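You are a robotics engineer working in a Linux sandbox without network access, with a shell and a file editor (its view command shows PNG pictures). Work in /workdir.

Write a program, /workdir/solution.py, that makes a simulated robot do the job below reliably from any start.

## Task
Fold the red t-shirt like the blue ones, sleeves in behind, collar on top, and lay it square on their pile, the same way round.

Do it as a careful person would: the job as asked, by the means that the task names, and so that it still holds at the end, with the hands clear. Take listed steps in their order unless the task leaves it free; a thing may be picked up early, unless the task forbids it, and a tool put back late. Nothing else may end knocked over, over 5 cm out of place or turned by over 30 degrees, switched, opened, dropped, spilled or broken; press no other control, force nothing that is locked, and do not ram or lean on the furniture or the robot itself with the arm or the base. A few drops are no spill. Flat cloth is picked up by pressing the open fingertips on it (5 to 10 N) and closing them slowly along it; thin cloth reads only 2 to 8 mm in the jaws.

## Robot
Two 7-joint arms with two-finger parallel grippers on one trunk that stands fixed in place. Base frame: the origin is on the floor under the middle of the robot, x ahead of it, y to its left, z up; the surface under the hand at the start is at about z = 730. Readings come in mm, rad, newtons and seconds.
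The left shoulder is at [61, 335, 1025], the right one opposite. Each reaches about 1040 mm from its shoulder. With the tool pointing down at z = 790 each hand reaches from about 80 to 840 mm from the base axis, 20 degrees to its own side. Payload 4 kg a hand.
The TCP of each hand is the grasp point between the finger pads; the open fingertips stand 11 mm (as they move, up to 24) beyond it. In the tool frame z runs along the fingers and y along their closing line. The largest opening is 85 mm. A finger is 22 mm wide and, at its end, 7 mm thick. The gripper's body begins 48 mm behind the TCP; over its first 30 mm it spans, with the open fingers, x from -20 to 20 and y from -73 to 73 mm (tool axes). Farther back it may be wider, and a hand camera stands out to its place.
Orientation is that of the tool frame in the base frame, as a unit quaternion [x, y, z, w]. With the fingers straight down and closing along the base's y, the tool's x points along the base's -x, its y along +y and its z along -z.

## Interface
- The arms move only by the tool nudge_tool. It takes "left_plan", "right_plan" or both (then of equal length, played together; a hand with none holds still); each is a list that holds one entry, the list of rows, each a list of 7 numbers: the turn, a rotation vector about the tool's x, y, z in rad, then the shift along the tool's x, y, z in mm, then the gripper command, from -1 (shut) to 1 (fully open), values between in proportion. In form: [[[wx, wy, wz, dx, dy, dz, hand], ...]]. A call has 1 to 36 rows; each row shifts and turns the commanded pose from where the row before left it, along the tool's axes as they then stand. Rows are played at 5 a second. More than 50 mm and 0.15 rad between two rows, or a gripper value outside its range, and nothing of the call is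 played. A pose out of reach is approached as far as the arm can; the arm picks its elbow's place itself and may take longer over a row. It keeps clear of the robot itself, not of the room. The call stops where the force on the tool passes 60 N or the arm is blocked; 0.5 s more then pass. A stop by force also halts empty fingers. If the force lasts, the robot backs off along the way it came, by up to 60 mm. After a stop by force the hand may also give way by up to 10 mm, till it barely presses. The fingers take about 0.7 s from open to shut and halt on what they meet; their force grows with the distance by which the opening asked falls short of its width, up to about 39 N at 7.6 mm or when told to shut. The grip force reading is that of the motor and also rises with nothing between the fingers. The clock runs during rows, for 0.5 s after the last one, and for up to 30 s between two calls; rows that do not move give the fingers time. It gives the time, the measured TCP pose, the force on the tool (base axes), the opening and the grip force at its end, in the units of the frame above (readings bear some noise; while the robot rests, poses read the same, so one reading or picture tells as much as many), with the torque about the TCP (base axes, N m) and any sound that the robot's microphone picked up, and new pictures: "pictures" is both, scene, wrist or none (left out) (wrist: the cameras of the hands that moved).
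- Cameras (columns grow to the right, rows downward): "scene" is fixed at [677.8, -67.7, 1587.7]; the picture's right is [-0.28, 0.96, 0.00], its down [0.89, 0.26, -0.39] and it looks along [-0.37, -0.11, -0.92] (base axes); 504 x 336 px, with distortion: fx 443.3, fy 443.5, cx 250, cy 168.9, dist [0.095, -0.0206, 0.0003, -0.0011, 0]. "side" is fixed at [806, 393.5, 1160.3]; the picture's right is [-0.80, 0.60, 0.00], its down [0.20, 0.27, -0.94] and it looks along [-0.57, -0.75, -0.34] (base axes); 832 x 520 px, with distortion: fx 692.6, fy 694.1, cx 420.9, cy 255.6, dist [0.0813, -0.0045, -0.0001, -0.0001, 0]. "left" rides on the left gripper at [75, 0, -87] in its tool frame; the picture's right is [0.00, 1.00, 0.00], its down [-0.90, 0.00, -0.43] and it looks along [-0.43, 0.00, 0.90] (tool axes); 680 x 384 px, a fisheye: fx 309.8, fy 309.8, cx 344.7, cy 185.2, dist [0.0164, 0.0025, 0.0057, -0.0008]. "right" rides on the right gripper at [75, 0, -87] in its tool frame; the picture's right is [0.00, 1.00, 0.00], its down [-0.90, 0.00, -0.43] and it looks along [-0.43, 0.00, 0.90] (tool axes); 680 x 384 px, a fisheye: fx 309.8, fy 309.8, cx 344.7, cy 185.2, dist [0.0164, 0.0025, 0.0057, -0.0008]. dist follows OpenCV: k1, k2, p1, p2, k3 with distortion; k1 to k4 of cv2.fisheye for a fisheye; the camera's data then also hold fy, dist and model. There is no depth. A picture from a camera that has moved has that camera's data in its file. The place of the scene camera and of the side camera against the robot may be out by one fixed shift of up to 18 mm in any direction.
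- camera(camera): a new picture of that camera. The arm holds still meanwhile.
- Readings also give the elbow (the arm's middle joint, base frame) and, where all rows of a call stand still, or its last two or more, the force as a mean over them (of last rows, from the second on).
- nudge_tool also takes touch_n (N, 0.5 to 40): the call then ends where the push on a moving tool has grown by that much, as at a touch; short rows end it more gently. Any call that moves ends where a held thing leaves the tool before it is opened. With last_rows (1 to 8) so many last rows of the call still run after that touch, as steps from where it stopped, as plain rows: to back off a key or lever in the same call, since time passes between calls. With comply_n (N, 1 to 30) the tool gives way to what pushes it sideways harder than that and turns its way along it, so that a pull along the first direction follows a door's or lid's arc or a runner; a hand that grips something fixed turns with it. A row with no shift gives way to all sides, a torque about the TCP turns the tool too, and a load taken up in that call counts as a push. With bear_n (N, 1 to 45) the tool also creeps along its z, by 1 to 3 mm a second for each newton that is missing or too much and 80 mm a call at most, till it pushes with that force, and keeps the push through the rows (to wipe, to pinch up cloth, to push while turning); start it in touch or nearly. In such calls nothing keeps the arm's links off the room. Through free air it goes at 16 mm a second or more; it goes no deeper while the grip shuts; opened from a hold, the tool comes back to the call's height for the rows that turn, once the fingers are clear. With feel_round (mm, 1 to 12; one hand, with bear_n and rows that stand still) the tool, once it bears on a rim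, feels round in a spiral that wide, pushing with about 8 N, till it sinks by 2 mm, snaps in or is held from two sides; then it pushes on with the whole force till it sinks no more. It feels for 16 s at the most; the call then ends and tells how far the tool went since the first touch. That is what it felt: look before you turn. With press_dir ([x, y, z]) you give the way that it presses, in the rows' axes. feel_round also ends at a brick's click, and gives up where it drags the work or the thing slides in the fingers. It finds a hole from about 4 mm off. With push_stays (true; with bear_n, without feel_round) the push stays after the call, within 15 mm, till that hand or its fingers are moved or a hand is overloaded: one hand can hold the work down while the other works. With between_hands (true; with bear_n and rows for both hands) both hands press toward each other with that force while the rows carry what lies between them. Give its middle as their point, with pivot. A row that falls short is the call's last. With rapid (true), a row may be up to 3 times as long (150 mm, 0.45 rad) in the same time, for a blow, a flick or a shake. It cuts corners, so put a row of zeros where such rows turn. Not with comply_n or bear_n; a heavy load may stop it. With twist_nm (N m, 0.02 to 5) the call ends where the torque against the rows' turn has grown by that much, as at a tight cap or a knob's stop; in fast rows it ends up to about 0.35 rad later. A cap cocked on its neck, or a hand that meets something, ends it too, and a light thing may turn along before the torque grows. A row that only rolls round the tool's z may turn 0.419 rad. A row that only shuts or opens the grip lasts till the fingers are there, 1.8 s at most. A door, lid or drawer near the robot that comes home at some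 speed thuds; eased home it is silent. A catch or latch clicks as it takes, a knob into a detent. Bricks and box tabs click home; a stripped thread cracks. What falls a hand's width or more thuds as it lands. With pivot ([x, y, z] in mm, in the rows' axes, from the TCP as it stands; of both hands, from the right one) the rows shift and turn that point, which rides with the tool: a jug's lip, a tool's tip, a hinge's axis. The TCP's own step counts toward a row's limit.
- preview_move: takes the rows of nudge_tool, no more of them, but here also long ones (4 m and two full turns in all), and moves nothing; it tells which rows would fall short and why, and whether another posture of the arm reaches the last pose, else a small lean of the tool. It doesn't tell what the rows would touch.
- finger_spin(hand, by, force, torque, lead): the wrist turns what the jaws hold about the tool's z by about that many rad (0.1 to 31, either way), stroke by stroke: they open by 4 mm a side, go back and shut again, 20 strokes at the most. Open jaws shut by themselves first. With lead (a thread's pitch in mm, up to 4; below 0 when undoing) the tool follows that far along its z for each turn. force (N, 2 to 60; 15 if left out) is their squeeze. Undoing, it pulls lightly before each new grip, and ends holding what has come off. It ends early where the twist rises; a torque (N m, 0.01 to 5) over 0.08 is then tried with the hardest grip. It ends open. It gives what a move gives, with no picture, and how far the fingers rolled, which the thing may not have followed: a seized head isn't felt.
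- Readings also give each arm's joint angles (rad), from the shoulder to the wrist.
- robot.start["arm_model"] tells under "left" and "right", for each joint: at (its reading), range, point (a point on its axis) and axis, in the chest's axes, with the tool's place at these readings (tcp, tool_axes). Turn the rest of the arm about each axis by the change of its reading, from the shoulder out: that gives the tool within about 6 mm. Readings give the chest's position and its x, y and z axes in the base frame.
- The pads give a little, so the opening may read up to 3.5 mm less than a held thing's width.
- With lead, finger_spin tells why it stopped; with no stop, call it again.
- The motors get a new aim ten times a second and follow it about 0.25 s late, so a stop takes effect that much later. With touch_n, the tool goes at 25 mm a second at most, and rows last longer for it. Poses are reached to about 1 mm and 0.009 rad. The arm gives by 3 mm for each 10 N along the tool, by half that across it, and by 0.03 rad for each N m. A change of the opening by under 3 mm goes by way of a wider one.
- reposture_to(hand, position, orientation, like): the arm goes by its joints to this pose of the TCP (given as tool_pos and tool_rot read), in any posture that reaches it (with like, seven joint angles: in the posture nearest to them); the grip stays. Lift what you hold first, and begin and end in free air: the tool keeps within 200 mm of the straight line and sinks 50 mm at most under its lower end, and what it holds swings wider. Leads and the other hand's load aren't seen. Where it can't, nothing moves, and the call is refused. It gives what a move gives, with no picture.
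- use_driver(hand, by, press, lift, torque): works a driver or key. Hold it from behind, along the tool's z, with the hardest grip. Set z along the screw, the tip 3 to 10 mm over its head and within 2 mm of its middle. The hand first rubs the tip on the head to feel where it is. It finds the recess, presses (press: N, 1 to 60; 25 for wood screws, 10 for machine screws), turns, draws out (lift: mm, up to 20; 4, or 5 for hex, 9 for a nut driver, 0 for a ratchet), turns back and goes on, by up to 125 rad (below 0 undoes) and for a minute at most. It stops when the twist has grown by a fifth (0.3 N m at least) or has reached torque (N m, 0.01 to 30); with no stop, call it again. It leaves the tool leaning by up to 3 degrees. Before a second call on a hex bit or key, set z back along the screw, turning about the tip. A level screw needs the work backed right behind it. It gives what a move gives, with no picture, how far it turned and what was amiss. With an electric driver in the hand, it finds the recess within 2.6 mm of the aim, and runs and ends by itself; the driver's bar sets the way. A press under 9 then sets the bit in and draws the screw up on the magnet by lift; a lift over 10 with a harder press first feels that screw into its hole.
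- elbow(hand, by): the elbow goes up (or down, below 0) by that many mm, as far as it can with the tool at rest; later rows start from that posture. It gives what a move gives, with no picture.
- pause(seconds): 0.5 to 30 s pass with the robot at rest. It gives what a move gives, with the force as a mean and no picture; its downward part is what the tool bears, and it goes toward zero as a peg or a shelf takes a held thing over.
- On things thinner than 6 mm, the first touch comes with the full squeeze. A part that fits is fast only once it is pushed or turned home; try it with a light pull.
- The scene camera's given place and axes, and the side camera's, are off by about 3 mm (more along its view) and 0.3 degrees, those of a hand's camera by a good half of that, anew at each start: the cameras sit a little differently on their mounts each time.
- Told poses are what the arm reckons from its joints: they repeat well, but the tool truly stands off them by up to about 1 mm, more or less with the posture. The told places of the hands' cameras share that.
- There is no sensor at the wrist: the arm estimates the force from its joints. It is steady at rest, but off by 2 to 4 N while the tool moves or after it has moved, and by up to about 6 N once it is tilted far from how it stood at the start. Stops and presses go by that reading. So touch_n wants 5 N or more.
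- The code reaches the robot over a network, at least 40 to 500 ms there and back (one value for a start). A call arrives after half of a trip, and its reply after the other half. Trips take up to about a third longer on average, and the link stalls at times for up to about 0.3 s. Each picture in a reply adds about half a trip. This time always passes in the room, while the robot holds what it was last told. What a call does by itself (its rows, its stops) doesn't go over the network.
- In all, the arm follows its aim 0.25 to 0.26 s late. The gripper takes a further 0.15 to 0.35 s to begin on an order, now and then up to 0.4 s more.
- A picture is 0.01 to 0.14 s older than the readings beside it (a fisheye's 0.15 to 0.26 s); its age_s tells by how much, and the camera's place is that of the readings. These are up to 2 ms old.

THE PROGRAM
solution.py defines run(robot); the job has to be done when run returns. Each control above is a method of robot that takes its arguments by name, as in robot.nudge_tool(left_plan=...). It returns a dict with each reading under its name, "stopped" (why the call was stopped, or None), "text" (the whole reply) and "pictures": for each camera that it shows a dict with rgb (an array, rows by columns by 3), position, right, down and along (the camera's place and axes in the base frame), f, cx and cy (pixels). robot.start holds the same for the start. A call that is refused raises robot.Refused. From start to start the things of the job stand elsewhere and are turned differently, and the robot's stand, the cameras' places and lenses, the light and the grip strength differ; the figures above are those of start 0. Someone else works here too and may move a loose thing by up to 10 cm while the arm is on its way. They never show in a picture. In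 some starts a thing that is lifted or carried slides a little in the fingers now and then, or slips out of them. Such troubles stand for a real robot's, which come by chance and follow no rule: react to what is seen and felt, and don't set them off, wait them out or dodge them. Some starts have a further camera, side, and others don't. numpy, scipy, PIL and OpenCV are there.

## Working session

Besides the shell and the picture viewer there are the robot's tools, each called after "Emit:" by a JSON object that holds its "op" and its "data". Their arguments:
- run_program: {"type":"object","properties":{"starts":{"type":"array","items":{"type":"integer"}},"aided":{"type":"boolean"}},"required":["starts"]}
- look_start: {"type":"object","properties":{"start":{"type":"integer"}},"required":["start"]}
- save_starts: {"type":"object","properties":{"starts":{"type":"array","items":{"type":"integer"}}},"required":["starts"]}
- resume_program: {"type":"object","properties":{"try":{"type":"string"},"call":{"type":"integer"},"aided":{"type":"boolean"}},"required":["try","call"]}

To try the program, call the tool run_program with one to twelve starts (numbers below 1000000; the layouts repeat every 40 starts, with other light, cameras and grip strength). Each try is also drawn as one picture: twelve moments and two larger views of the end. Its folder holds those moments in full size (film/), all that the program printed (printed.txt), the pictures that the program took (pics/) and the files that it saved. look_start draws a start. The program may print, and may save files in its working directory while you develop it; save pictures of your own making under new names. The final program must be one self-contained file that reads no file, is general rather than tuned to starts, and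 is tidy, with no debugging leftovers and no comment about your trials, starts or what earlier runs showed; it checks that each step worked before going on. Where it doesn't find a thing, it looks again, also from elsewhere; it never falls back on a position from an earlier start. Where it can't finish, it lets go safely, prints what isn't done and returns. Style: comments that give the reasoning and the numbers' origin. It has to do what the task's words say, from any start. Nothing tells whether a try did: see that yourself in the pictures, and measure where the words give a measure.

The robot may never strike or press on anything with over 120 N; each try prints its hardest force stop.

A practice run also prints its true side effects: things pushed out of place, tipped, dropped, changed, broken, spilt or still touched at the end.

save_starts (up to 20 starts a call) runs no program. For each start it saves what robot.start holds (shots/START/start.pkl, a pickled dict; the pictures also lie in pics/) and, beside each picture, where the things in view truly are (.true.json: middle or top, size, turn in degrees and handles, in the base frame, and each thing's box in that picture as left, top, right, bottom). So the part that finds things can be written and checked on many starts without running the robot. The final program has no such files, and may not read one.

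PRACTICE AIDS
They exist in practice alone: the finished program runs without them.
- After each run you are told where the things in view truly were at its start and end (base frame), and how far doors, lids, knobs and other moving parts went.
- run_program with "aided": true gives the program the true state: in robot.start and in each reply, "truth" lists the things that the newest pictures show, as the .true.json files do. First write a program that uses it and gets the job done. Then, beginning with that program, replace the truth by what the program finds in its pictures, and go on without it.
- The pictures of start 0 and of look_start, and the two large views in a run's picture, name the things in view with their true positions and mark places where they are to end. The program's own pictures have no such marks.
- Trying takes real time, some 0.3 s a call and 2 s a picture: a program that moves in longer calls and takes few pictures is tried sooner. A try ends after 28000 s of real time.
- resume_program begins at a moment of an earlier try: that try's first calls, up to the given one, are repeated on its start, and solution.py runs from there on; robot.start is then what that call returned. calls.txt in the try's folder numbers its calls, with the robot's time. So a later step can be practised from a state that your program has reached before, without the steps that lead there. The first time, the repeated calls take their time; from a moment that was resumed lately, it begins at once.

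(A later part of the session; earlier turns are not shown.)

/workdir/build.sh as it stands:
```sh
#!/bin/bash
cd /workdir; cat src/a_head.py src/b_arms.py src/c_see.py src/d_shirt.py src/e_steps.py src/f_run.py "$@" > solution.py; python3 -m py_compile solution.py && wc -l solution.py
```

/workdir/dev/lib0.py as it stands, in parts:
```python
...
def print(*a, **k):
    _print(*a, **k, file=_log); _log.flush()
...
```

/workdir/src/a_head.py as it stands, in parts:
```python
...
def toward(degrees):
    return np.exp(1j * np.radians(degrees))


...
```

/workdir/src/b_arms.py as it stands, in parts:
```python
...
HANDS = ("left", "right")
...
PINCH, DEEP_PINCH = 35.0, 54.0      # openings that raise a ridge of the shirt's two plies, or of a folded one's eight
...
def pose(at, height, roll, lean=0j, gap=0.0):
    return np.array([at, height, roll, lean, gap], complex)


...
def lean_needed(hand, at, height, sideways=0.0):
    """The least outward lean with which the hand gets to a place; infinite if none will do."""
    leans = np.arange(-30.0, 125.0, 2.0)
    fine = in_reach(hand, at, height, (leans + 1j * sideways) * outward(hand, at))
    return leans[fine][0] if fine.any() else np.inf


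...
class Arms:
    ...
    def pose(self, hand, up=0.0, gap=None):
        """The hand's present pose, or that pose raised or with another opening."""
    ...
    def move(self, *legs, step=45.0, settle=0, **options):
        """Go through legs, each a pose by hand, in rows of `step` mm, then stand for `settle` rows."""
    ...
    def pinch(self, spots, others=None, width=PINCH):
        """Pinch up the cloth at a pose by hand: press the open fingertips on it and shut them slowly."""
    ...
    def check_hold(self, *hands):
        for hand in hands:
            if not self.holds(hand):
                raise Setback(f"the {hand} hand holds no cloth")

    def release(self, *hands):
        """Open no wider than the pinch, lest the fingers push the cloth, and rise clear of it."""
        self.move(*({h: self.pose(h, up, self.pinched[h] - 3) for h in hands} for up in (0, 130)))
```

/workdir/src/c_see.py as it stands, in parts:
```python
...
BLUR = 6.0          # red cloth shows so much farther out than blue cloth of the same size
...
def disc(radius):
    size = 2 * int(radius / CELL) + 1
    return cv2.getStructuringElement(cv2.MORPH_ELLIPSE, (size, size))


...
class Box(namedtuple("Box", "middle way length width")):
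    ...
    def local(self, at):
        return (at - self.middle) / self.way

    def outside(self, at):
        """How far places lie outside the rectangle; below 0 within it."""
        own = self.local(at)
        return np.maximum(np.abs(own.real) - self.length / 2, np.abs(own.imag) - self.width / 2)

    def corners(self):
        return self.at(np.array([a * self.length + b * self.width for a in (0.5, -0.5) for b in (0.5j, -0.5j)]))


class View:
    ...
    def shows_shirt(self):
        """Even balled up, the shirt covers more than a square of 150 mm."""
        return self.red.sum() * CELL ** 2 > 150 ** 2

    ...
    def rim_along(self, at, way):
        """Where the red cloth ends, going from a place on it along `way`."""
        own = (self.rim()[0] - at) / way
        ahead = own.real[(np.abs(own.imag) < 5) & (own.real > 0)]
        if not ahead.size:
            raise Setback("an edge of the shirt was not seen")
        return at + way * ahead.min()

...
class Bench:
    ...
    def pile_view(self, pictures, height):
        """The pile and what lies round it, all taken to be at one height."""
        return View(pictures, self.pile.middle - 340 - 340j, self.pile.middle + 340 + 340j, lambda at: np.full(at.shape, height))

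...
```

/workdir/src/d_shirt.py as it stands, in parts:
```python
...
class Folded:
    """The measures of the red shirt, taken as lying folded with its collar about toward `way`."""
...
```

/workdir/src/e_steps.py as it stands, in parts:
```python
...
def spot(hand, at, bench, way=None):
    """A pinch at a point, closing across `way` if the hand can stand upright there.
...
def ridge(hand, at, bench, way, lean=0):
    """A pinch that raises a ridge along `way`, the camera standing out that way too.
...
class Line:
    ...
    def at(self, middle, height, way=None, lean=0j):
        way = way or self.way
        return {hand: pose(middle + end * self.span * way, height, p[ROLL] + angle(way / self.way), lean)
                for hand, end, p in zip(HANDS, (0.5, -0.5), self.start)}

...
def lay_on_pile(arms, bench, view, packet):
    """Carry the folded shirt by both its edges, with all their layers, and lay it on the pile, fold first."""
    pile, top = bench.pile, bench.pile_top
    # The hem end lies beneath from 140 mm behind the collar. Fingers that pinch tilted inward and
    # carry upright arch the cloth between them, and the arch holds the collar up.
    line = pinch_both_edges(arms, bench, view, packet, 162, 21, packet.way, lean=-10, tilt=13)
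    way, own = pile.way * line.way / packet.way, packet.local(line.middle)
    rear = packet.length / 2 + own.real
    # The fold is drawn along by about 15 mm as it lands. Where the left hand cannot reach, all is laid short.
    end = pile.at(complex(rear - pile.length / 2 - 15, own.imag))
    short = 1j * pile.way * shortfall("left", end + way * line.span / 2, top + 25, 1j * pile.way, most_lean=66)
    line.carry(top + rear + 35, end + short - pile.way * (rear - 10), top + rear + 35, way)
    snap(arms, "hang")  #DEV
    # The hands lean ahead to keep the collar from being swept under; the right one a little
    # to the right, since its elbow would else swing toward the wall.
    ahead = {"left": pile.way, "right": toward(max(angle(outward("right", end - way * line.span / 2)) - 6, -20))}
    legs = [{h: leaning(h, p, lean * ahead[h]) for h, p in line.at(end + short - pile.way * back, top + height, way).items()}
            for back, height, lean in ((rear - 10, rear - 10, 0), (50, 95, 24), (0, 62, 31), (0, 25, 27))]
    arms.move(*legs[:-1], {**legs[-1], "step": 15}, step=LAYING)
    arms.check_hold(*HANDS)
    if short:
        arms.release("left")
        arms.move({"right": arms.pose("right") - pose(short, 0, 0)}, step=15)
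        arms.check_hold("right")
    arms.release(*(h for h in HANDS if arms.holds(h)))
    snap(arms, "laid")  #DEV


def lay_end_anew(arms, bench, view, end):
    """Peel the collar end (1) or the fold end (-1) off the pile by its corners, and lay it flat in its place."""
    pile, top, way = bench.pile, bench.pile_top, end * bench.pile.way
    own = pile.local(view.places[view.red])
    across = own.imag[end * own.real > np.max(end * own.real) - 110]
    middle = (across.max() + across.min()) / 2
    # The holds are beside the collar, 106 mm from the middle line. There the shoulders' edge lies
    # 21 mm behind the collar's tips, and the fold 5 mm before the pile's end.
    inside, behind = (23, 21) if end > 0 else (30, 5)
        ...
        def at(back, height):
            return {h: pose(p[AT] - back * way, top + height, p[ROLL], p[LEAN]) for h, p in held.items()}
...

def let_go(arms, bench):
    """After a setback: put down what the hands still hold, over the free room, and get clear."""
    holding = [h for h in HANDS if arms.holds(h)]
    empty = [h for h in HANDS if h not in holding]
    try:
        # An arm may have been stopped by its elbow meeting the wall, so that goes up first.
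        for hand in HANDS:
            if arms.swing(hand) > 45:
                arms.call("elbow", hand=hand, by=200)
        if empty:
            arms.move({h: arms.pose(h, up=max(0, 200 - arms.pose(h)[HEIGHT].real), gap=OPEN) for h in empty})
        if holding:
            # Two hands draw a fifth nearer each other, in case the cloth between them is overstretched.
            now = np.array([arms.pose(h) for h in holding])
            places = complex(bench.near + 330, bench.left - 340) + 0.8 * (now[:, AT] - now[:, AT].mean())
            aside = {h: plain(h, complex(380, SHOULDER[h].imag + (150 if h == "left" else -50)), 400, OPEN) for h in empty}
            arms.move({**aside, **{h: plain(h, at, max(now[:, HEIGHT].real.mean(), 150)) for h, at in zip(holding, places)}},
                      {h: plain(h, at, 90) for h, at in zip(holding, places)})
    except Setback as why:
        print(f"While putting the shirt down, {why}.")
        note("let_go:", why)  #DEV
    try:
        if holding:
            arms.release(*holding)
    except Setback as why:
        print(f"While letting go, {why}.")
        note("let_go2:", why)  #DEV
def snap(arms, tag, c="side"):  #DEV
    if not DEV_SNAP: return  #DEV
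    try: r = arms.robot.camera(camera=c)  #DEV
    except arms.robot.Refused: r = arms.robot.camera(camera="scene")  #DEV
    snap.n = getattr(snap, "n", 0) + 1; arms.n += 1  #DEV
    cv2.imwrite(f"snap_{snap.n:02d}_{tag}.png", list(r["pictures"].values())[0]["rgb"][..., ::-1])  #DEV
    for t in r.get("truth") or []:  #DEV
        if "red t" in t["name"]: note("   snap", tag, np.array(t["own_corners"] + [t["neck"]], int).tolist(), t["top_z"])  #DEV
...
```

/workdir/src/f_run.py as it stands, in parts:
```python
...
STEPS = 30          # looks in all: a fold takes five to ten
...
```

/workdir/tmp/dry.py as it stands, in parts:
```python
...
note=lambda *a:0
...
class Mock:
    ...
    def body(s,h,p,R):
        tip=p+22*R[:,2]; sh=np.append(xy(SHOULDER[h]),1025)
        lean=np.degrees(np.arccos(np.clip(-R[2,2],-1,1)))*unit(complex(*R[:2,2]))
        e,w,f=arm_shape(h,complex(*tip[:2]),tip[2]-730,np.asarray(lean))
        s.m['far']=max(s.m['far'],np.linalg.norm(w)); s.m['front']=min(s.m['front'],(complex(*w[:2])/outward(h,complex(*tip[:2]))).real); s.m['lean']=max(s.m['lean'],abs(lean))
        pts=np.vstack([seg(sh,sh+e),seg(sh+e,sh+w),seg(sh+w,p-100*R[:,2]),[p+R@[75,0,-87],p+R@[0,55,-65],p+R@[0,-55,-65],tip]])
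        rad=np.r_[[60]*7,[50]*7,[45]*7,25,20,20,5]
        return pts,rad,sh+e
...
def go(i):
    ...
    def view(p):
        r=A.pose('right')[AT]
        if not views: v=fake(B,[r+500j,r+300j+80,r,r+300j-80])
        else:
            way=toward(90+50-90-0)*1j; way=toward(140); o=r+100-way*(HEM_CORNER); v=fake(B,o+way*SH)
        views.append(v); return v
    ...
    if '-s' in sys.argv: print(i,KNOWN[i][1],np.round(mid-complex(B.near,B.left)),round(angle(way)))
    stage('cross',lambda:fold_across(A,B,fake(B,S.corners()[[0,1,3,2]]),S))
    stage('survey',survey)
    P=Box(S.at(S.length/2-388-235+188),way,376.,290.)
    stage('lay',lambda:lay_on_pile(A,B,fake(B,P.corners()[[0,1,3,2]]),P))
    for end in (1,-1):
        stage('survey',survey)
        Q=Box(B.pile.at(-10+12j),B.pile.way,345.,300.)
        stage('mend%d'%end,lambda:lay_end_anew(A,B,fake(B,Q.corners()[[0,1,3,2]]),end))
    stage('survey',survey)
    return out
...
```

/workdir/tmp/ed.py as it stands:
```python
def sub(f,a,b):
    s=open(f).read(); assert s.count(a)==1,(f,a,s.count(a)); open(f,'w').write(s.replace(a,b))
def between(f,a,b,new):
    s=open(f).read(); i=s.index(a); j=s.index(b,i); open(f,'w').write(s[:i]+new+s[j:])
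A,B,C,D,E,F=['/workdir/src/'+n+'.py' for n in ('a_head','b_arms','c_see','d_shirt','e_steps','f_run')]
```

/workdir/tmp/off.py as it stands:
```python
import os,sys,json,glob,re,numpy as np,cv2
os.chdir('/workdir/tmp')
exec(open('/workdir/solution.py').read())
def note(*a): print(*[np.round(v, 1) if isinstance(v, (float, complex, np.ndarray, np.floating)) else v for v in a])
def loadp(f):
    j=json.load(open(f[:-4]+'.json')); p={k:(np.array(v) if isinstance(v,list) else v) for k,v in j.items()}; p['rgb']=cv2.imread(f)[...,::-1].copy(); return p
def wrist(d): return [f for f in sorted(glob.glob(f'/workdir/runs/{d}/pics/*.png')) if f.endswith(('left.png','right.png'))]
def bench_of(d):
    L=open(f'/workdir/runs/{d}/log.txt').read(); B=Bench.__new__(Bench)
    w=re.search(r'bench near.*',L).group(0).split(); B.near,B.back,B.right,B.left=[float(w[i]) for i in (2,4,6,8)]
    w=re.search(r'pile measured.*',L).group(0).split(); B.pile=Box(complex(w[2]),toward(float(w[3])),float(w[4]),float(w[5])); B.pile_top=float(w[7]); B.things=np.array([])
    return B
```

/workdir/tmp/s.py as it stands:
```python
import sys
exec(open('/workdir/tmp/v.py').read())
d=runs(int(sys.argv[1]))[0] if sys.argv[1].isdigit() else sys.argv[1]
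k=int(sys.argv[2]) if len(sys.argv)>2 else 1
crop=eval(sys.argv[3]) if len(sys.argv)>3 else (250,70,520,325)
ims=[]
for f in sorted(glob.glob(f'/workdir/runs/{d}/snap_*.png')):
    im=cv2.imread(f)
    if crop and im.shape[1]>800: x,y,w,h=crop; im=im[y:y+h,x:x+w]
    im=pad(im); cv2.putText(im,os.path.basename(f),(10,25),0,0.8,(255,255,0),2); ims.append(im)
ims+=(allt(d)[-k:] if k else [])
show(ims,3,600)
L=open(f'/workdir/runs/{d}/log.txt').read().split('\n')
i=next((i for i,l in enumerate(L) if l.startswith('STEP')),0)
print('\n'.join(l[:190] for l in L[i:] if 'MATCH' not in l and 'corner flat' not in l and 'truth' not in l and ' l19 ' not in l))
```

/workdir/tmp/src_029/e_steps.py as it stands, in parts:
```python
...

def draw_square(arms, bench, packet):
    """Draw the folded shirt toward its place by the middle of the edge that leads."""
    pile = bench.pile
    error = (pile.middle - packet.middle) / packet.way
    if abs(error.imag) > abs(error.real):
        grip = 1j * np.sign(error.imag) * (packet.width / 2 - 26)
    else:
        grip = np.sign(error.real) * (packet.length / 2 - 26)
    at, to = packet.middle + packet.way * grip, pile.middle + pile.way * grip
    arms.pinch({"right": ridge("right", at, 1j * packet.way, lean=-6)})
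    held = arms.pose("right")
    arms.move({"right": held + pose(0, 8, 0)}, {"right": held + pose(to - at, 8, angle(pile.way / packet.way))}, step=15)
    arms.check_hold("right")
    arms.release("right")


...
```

View /workdir/tmp/a.png

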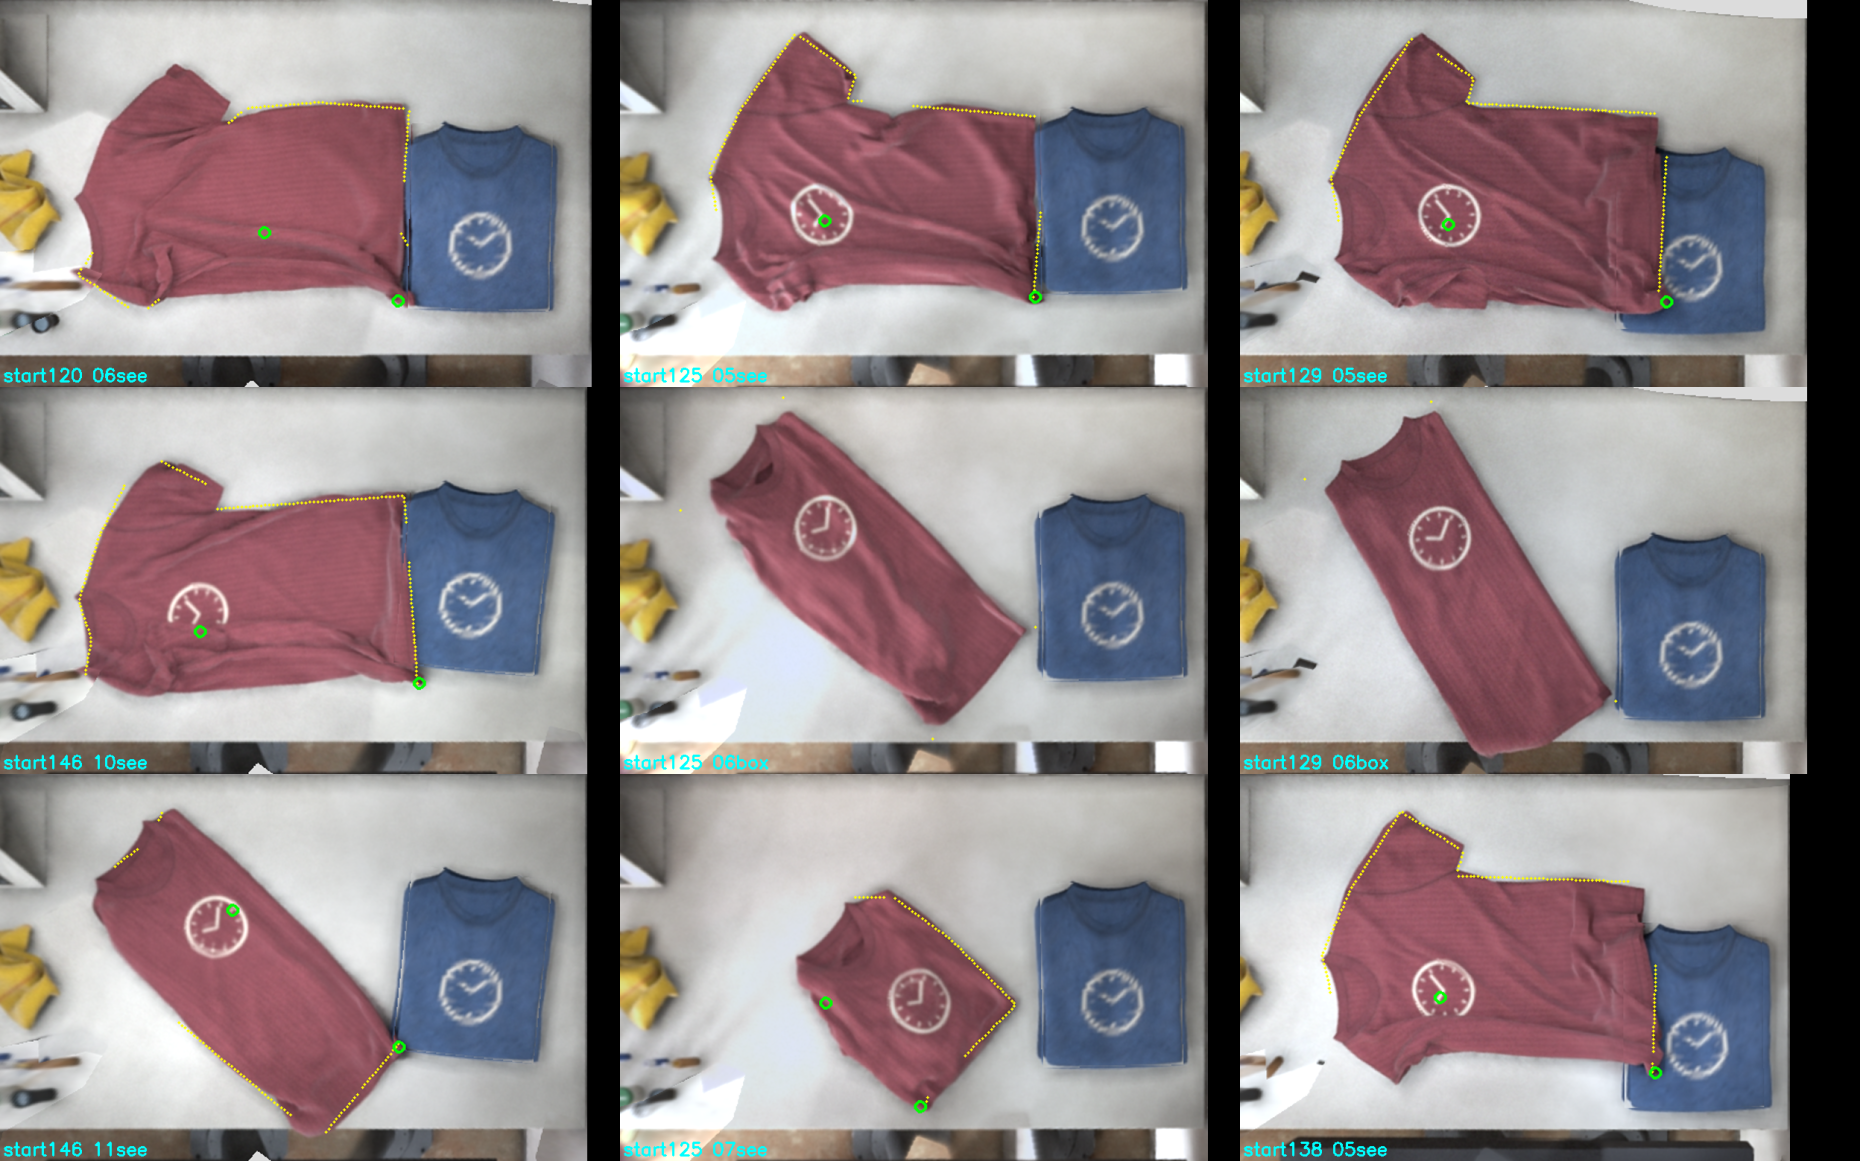

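```bash
cd /workdir && python3 - <<'E'
exec(open('tmp/ed.py').read())
sub(E,'''    # The fold is drawn along by about 15 mm as it lands. Where the left hand cannot reach, all is laid short.
    end = pile.at(complex(rear - pile.length / 2 - 15, own.imag))''','''    # The collar end droops all the same, and would land in pleats. So it is let down beyond the pile, to be
    # drawn back over its edge in the next step. Where the left hand cannot reach, all is laid to the left.
    end = pile.at(complex(pile.length / 2 - 25, own.imag))''')
sub(E,'''((rear - 10, rear - 10, 0), (50, 95, 24), (0, 62, 31), (0, 25, 27))''','''((rear - 10, rear - 10, 0), (30, 65, 22), (0, 25, 22))''')
between(E,'def lay_end_anew','def let_go','''def draw_square(arms, bench, view, end):
    """Draw the folded shirt to its place on the pile by the corners of its collar end (1) or its fold (-1).

    Drawn by the fold, all its loose ends trail, and are combed flat.
    """
    pile, top, way = bench.pile, bench.pile_top, end * bench.pile.way
    own = pile.local(view.places[view.red])
    across = own.imag[end * own.real > np.max(end * own.real) - 110]
    middle = (across.max() + across.min()) / 2
    # The holds are beside the collar, 100 mm from the middle line. There the shoulders' edge lies
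    # 21 mm behind the collar's tips, and the fold 5 mm before the pile's end.
    inside, behind = (23, 21) if end > 0 else (20, 5)
    holds, goals = {}, {}
    for hand, side in zip(HANDS, (100j, -100j)):
        holds[hand] = view.rim_along(pile.at(1j * middle + side + 40 * (end < 0)), way) - inside * way
        goals[hand] = pile.at(side) + way * (pile.length / 2 + BLUR - behind - inside)
    note("MEND", end, np.array([pile.local(v) for v in holds.values()]), np.array([pile.local(v) for v in goals.values()]))  #DEV

    def draw(corners):
        """`corners` tells by hand which corner it takes."""
        arms.pinch({h: ridge(h, holds[c], bench, pile.way) if lean_needed(h, holds[c], top) < 14 else spot(h, holds[c], bench)
                    for h, c in corners.items()}, width=PINCH + 5)
        held = {h: arms.pose(h, up=22) for h in corners}
        drawn = {h: held[h] + pose(goals[c] - holds[c], 0, 0) for h, c in corners.items()}
        snap(arms, "pinched")  #DEV
        arms.move(held, drawn, {h: p - pose(0, 18, 0) for h, p in drawn.items()}, step=15)
        arms.check_hold(*corners)
        arms.release(*corners)
    if max(lean_needed("left", at, top) for at in (holds["left"], goals["left"])) <= 50:
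        draw({"left": "left", "right": "right"})
    else:
        # The right hand takes both corners in turn: first the one that pulls the cloth, rather than pushes it.
        for corner in HANDS[::1 if middle < 0 else -1]:
            draw({"right": corner})
    snap(arms, "drawn")  #DEV


''')
s=open(F).read().replace('lay_end_anew','draw_square'); open(F,'w').write(s)
sub(F,'''            yield draw_square, top, 1 if collar > fold or laid.print_off.real > 25 else -1''','''            yield draw_square, top, 1 if collar > fold and taken[-1:] != [lay_on_pile] else -1''')
s=open('tmp/dry.py').read().replace('lay_end_anew','draw_square'); open('tmp/dry.py','w').write(s)
open('dev/expJ.py','w').write('''DEV_STOP = (open_out, turn_over, fold_lengthwise, fold_across); STEPS = 4
''')
E
./build.sh dev/expJ.py
```

```text
1230 solution.py
```

Emit:
{"op": "resume_program", "data": {"try": "022_start91", "call": 75, "aided": true}}

```text
start 91: the program ran to its end; ended at 341 s after 44 calls; force stops 0; side effects: none; picture: runs/031_start91/film.png
truly, at the start (base frame, mm): red t-shirt middle [536.0, 109.0, 769.0], its own corners (two of the hem, then the upper outer ends) [[460.0, 1.0, 732.0], [505.0, 70.0, 732.0], [598.0, 78.0, 731.0], [398.0, 66.0, 731.0]], the middle of its top edge [579.0, 223.0, 732.0], 14% lying open; folded blue t-shirt middle [491.0, -278.0, 759.0], turned -84.0 degrees; folded blue t-shirt middle [506.0, -267.0, 739.0], turned -87.0 degrees; winding key middle [381.0, 520.0, 774.0], turned -90.0 degrees; blue cell middle [381.0, 580.0, 755.0], turned -90.0 degrees; eye loupe middle [316.0, 570.0, 748.0], turned -90.0 degrees
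truly, at the end (base frame, mm): red t-shirt middle [490.0, -286.0, 780.0], its own corners (two of the hem, then the upper outer ends) [[623.0, -171.0, 771.0], [625.0, -326.0, 776.0], [563.0, -248.0, 783.0], [533.0, -304.0, 774.0]], the middle of its top edge [676.0, -267.0, 770.0], 30% lying open; folded blue t-shirt middle [491.0, -278.0, 759.0], turned -84.0 degrees; folded blue t-shirt middle [506.0, -267.0, 739.0], turned -87.0 degrees
The red shirt lies folded on the pile.
```

```bash
cd /workdir && python3 tmp/s.py 31 3
```

```text
STEP lay_on_pile
  #13 nudge t=260.5 real=67 L(438,218,15) r43 l16 o54.0 F0 sw37 R(602,42,14) r43 l14 o54.4 F1 sw16 ey-149
  #14 nudge t=265.2 real=154 L(444,213,13) r43 l17 o11.5 F12 sw44 R(599,47,13) r43 l14 o14.1 F10 sw19 ey-151
  #15 nudge t=270.0 real=243 L(443,-163,261) r5 l1 o8.8 F3 sw8 R(465,-388,271) r6 l1 o12.0 F4 sw9 ey-339
   snap hang [[466, -153, 905], [474, -345, 925], [493, -241, 960], [466, -302, 969], [531, -270, 907]] 1029.0
  #17 nudge t=273.4 real=306 L(633,-148,63) r5 l22 o8.8 F6 sw13 R(657,-372,60) r5 l22 o11.5 F6 sw15 ey-329
  #18 nudge t=277.6 real=368 L(635,-144,186) r5 l22 o51.2 F1 sw9 R(657,-373,186) r5 l22 o50.8 F2 sw17 ey-324
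   snap laid [[633, -136, 754], [647, -323, 771], [681, -223, 769], [655, -282, 778], [713, -255, 732]] 817.0
pile (497.6-274.3j) 5.5
SEE box (595-268.5j) 6.8 298.6 304.7 sticks [4.5 2.1 2.3] print off (66.3-15.6j) 100.0
PACKET misfit 558.6 [ 55.4 +7.6j  62.5 -7.9j 132.6 +0.7j 139.7-14.8j] mends 0
STEP draw_square
MEND -1 [-28.9 +92.6j -20. -107.4j] [-162.9+100.j -162.9-100.j]
  #24 nudge t=292.8 real=404 L(460,-185,49) r6 l0 o39.7 F3 sw34 R(489,-383,48) r6 l0 o39.9 F6 sw1 ey-363
  #25 nudge t=296.8 real=475 L(460,-187,50) r5 l1 o7.1 F8 sw35 R(490,-380,50) r6 l1 o6.7 F7 sw3 ey-365
   snap pinched [[633, -136, 754], [647, -323, 771], [681, -224, 769], [655, -282, 778], [713, -255, 732]] 818.0
  #27 nudge t=300.4 real=530 L(326,-191,51) r5 l0 o6.1 F5 sw41 R(347,-388,53) r6 l0 o4.4 F4 sw4 ey-372
  #28 nudge t=303.3 real=566 L(328,-191,179) r5 l0 o36.8 F2 sw36 R(347,-388,182) r5 l0 o37.6 F1 sw2 ey-345
   snap drawn [[616, -157, 777], [621, -325, 780], [561, -249, 783], [532, -304, 775], [654, -277, 771]] 816.0
pile (497.6-274.3j) 5.5
SEE box (490.1-285.8j) 4.0 350.5 311.5 sticks [7.  9.6 1.6] print off (5.5-8.7j) 100.0
PACKET misfit 106.3 [-17.2 -4.2j -25.3-26.6j   8.2 +4.9j   0.1-17.5j] mends 1
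STEP draw_square
MEND 1 [119.5 +86.6j 120. -113.4j] [143.9+100.j 143.9-100.j]
  #35 nudge t=320.0 real=597 L(606,-178,51) r5 l12 o39.9 F3 sw5 R(628,-375,49) r5 l0 o40.7 F4 sw9 ey-349
  #36 nudge t=324.0 real=663 L(610,-177,50) r5 l12 o6.7 F8 sw6 R(630,-374,49) r5 l0 o3.1 F8 sw9 ey-348
   snap pinched [[623, -168, 771], [623, -329, 773], [565, -249, 785], [532, -305, 774], [652, -280, 771]] 805.0
  #38 nudge t=326.0 real=691 L(630,-162,48) r5 l13 o3.6 F4 sw4 R(651,-359,48) r5 l0 o3.1 F3 sw9 ey-340
  #39 nudge t=328.6 real=720 L(631,-162,176) r5 l16 o36.8 F1 sw5 R(650,-359,178) r5 l0 o37.2 F1 sw8 ey-339
   snap drawn [[623, -171, 771], [625, -326, 776], [563, -248, 783], [533, -304, 774], [676, -267, 770]] 808.0
pile (496.8-274.2j) 5.5
SEE box (506.1-280.9j) 4.1 368.6 299.0 sticks [5.5 2.3 3.7] print off (4.4-9.7j) 100.0
PACKET misfit 67.7 [ 8.7 -7.1j  1.5-16.9j 15.9 +1.9j  8.7 -8.j ] mends 2
DONE
```

View /workdir/tmp/a.png

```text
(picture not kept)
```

```bash
cd /workdir && cp -r src tmp/src_031 && cat > tmp/t6.py <<'E'
exec(open('/workdir/tmp/off.py').read())
B=bench_of('015_start91')
W=wrist('031_start91'); print([os.path.basename(f) for f in W])
P=[loadp(f) for f in W[-12:-8]]
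v=B.pile_view(P[1::2],B.pile_top)
cloth = cv2.dilate((v.red | v.blue | v.any_blue).astype(np.uint8), disc(6)) > 0
bare=v.places[v.seen&~cloth]; body=B.pile._replace(middle=B.pile.at(-15), length=B.pile.length - 30)
print('bare inside',np.round(B.pile.local(bare[body.outside(bare)<-8]))[:20], (body.outside(bare)<-8).sum())
blue = v.places[cv2.erode(v.any_blue.astype(np.uint8), disc(4)) > 0]
print('blue outside',np.round(B.pile.local(blue[B.pile.outside(blue)>0]))[:20],(B.pile.outside(blue)>0).sum())
E
python3 tmp/t6.py; grep "^pile" runs/031_start91/log.txt; grep -h "pile measured" runs/030_*/log.txt
```

```text
['104_left.png', '104_right.png', '107_left.png', '107_right.png', '108_left.png', '108_right.png', '112_left.png', '112_right.png', '113_left.png', '113_right.png', '117_left.png', '117_right.png', '118_left.png', '118_right.png', '130_left.png', '130_right.png', '131_left.png', '131_right.png', '142_left.png', '142_right.png', '144_left.png', '144_right.png', '154_left.png', '154_right.png', '155_left.png', '155_right.png']
bare inside [-34.-127.j -47. -56.j -48. -58.j -49. -56.j -50. -58.j -52. -57.j
 -54. -57.j -56. -57.j -53. +53.j -67. -56.j -69. -56.j -71. -54.j
 -71. -56.j -73. -51.j -73. -53.j -75. -49.j -75. -51.j -75. -53.j
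 -77. -49.j -77. -51.j] 142
blue outside [] 0
pile measured (490.7-274.6j) 5.3 363.7 277.0 top 32.6 sights 8
pile (490.2-274.9j) 5.4 direct
pile (497.6-274.3j) 5.5
pile (497.6-274.3j) 5.5
pile (496.8-274.2j) 5.5
pile measured (520.1-468.2j) -0.9 363.2 277.8 top 32.7 sights 7
pile measured (546.3-307.3j) -0.8 363.0 275.7 top 33.8 sights 8
pile measured (554.7-298.5j) 0.7 362.8 275.5 top 32.6 sights 8
pile measured (529.7-312.5j) 6.4 365.2 279.3 top 27.5 sights 7
pile measured (473.6-404.4j) -0.0 360.0 278.0 top 29.8 sights 8
pile measured (494-416.8j) -3.5 361.7 274.2 top 33.9 sights 7
pile measured (535-590j) -0.0 362.0 276.0 top 30.9 sights 6
pile measured (419.5-348.5j) 0.6 363.1 273.8 top 32.9 sights 8
pile measured (575-409.7j) -6.0 363.6 278.7 top 32.7 sights 7
pile measured (441-487j) -0.0 360.0 278.0 top 34.7 sights 7
pile measured (696.9-262.5j) -3.7 358.7 278.1 top 30.4 sights 7
pile measured (610.9-311.2j) -8.5 362.3 280.7 top 26.6 sights 8
```

```bash
cd /workdir && cat > tmp/t7.py <<'E'
exec(open('/workdir/tmp/off.py').read())
note=lambda *a:0
def lastbefore(d,step):
    # the survey pictures just before a step
    L=open(f'/workdir/runs/{d}/log.txt').read().split('\n'); return L
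def surveys(d):
    W=wrist(d); out=[]; i=0
    n=lambda f:int(os.path.basename(f)[:3])
    for i in range(len(W)-3):
        if [f.split('_')[-1][0] for f in W[i:i+4]]==list('lrlr') and n(W[i])==n(W[i+1]) and n(W[i+2])==n(W[i+3]) and n(W[i+2])-n(W[i])<=2:
            P=[loadp(f) for f in W[i:i+4]]
            if abs(P[0]['position'][2]-1250)<15 and P[2]['position'][0]>P[0]['position'][0]+150 and abs(P[2]['position'][2]-1250)<60: out.append((n(W[i+2]),P))
    return out
if __name__=='__main__':
  for d in sys.argv[1:]:
    B=bench_of(d)
    for n,P in surveys(d):
        v=B.view(P)
        if not v.shows_shirt(): continue
        f=Folded(v,toward(45))
        if f.box.length>600 and f.box.width<340 and f.print_shows>0.6:
            own=f.box.local(v.places[v.red]); c=f.print_off.imag
            rows=[own.imag[abs(f.box.length/2-own.real-u)<3]-c for u in range(50,651,60)]
            print(d,n,'L',round(f.box.length),'\n   far ',*[f'{r.max(initial=0):4.0f}' for r in rows],'\n   near',*[f'{-r.min(initial=0):4.0f}' for r in rows],'\n   sum ',*[f'{np.ptp(r) if r.size else 0:4.0f}' for r in rows])
E
python3 tmp/t7.py 030_start125 030_start129 030_start138 030_start146 015_start83 015_start91 015_start92 015_start93 015_start96 015_start98 2>&1 | tail -42; for s in 125 129 138 146; do sed -n '/STEP fold_length/,/^pile/p' runs/030_start$s/log.txt | grep -v "TIGHT\|truth\| l19 " | cut -c1-150 | awk 'NR<=6 || /o3[0-9]/' ; done
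```

```text
030_start125 77 L 669 
   far   109  135  150  162  166  161  156  152  142  143  143 
   near  124  131  133  132  133  130  126  122  115  112  116 
   sum   234  266  283  293  299  292  282  273  256  255  259
030_start129 76 L 690 
   far   139  145  146  147  150  159  159  158  158  161  141 
   near  124  125  124  122  122  123  122  121  121  120  121 
   sum   263  270  270  269  272  282  280  279  279  281  262
030_start138 76 L 685 
   far   124  131  136  136  138  143  141  139  141  141  137 
   near  128  127  127  126  120  123  124  126  127  128  124 
   sum   252  258  263  262  258  266  265  265  268  270  261
030_start146 129 L 690 
   far   146  159  171  172  174  179  181  177  166  165  174 
   near  107  113  116  117  117  112  118  115  110   95   95 
   sum   253  272  287  290  291  291  298  291  276  260  269
015_start83 75 L 679 
   far   104  122  140  142  143  140  135  127  116  101   87 
   near  145  144  141  139  141  139  139  140  143  144  144 
   sum   249  266  281  281  284  280  274  267  258  245  231
015_start91 75 L 687 
   far   143  151  151  150  155  158  158  157  156  149  142 
   near  137  136  134  133  132  131  132  133  135  138  111 
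   sum   280  287  284  283  287  289  290  290  290  287  253
015_start92 73 L 690 
   far   134  132  132  131  134  141  141  143  149  149  146 
   near  137  138  139  141  145  148  151  153  153  151  135 
   sum   270  270  272  272  279  288  291  297  303  300  281
015_start93 77 L 684 
   far   127  144  142  140  140  139  136  123  111   95   76 
   near  133  141  139  137  137  134  134  137  141  139  139 
   sum   260  284  281  277  277  273  270  260  252  235  215
015_start96 73 L 674 
   far   141  147  154  157  161  159  155  138  142  132  119 
   near  137  136  135  132  132  132  134  135  135  136  121 
   sum   277  283  289  290  293  291  289  273  277  267  239
015_start98 77 L 679 
   far   133  132  133  133  136  143  146  143  145  151  147 
   near  142  142  142  142  143  141  144  144  145  143  126 
   sum   276  274  274  275  279  285  290  287  290  294  273
STEP fold_lengthwise
J pinch (664.1+434j) (622.1-127.6j) u -614.0 off pile 32.2
  #38 nudge t=143.5 real=2148 L(663,436,17) r85 l0 o35.2 F1 sw26 R(621,-127,15) r85 l0 o35.2 F2 sw59 ey-269
  #39 nudge t=147.9 real=2228 L(665,436,5) r85 l1 o7.2 F8 sw27 R(623,-126,4) r85 l0 o2.0 F7 sw59 ey-268
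strip at (310-320j) 45.0 cost 17.2
  #40 nudge t=152.5 real=2306 L(811,332,509) r45 l42 o3.2 F4 sw4 R(405,-74,511) r45 l12 o2.0 F2 sw20 ey-304
  #51 nudge t=178.7 real=2584 L(877,323,137) r45 l22 o32.0 F2 sw6 R(419,-141,177) r45 l0 o32.0 F2 sw54 ey-309
STEP fold_lengthwise
J pinch (650.3+249.1j) (616.9-325.7j) u -622.9 off pile -42.8
  #38 nudge t=130.8 real=1920 L(651,250,14) r87 l0 o35.3 F2 sw36 R(618,-326,45) r87 l0 o35.3 F1 sw72 ey-401
  #39 nudge t=134.4 real=2014 L(654,249,4) r87 l1 o4.3 F9 sw37 R(619,-326,44) r87 l0 o4.7 F8 sw72 ey-401
strip at (290-260j) 30.0 cost 65.7
  #40 nudge t=139.6 real=2151 L(820,136,510) r30 l46 o3.6 F3 sw6 R(312,-158,513) r30 l10 o2.5 F2 sw26 ey-335
  #50 nudge t=159.8 real=2403 L(880,103,137) r30 l28 o31.7 F3 sw7 R(312,-224,175) r30 l0 o32.4 F1 sw77 ey-387
STEP fold_lengthwise
J pinch (597.4+334.1j) (578.8-181.9j) u -563.2 off pile 23.9
  #38 nudge t=129.4 real=1912 L(597,334,15) r88 l0 o34.7 F1 sw33 R(580,-181,15) r88 l0 o34.7 F2 sw69 ey-309
  #39 nudge t=133.1 real=2015 L(598,334,4) r88 l0 o6.7 F8 sw32 R(582,-181,5) r88 l0 o2.9 F8 sw68 ey-306
strip at (290-270j) 35.0 cost 51.8
  #40 nudge t=138.3 real=2157 L(765,213,507) r35 l36 o3.5 F2 sw5 R(335,-91,510) r35 l10 o2.4 F1 sw9 ey-329
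  #50 nudge t=158.7 real=2706 L(826,192,138) r35 l16 o31.7 F2 sw7 R(336,-150,138) r35 l0 o32.3 F3 sw71 ey-326
STEP fold_lengthwise
J pinch (590.5+319.9j) (637.3-247.4j) u -619.9 off pile 28.6
  #85 nudge t=266.0 real=3320 L(591,319,15) r94 l0 o34.7 F5 sw10 R(637,-248,16) r94 l0 o34.7 F2 sw91 ey-372
  #86 nudge t=269.8 real=3382 L(594,319,4) r94 l1 o3.7 F8 sw10 R(638,-247,5) r94 l0 o3.7 F8 sw91 ey-371
strip at (300-310j) 45.0 cost 38.2
  #87 nudge t=275.0 real=3460 L(800,197,510) r45 l41 o3.7 F5 sw16 R(389,-212,515) r45 l10 o3.1 F2 sw4 ey-337
  #94 nudge t=289.8 real=3605 L(857,174,138) r45 l22 o32.5 F4 sw19 R(413,-269,179) r45 l0 o31.6 F2 sw87 ey-398
```

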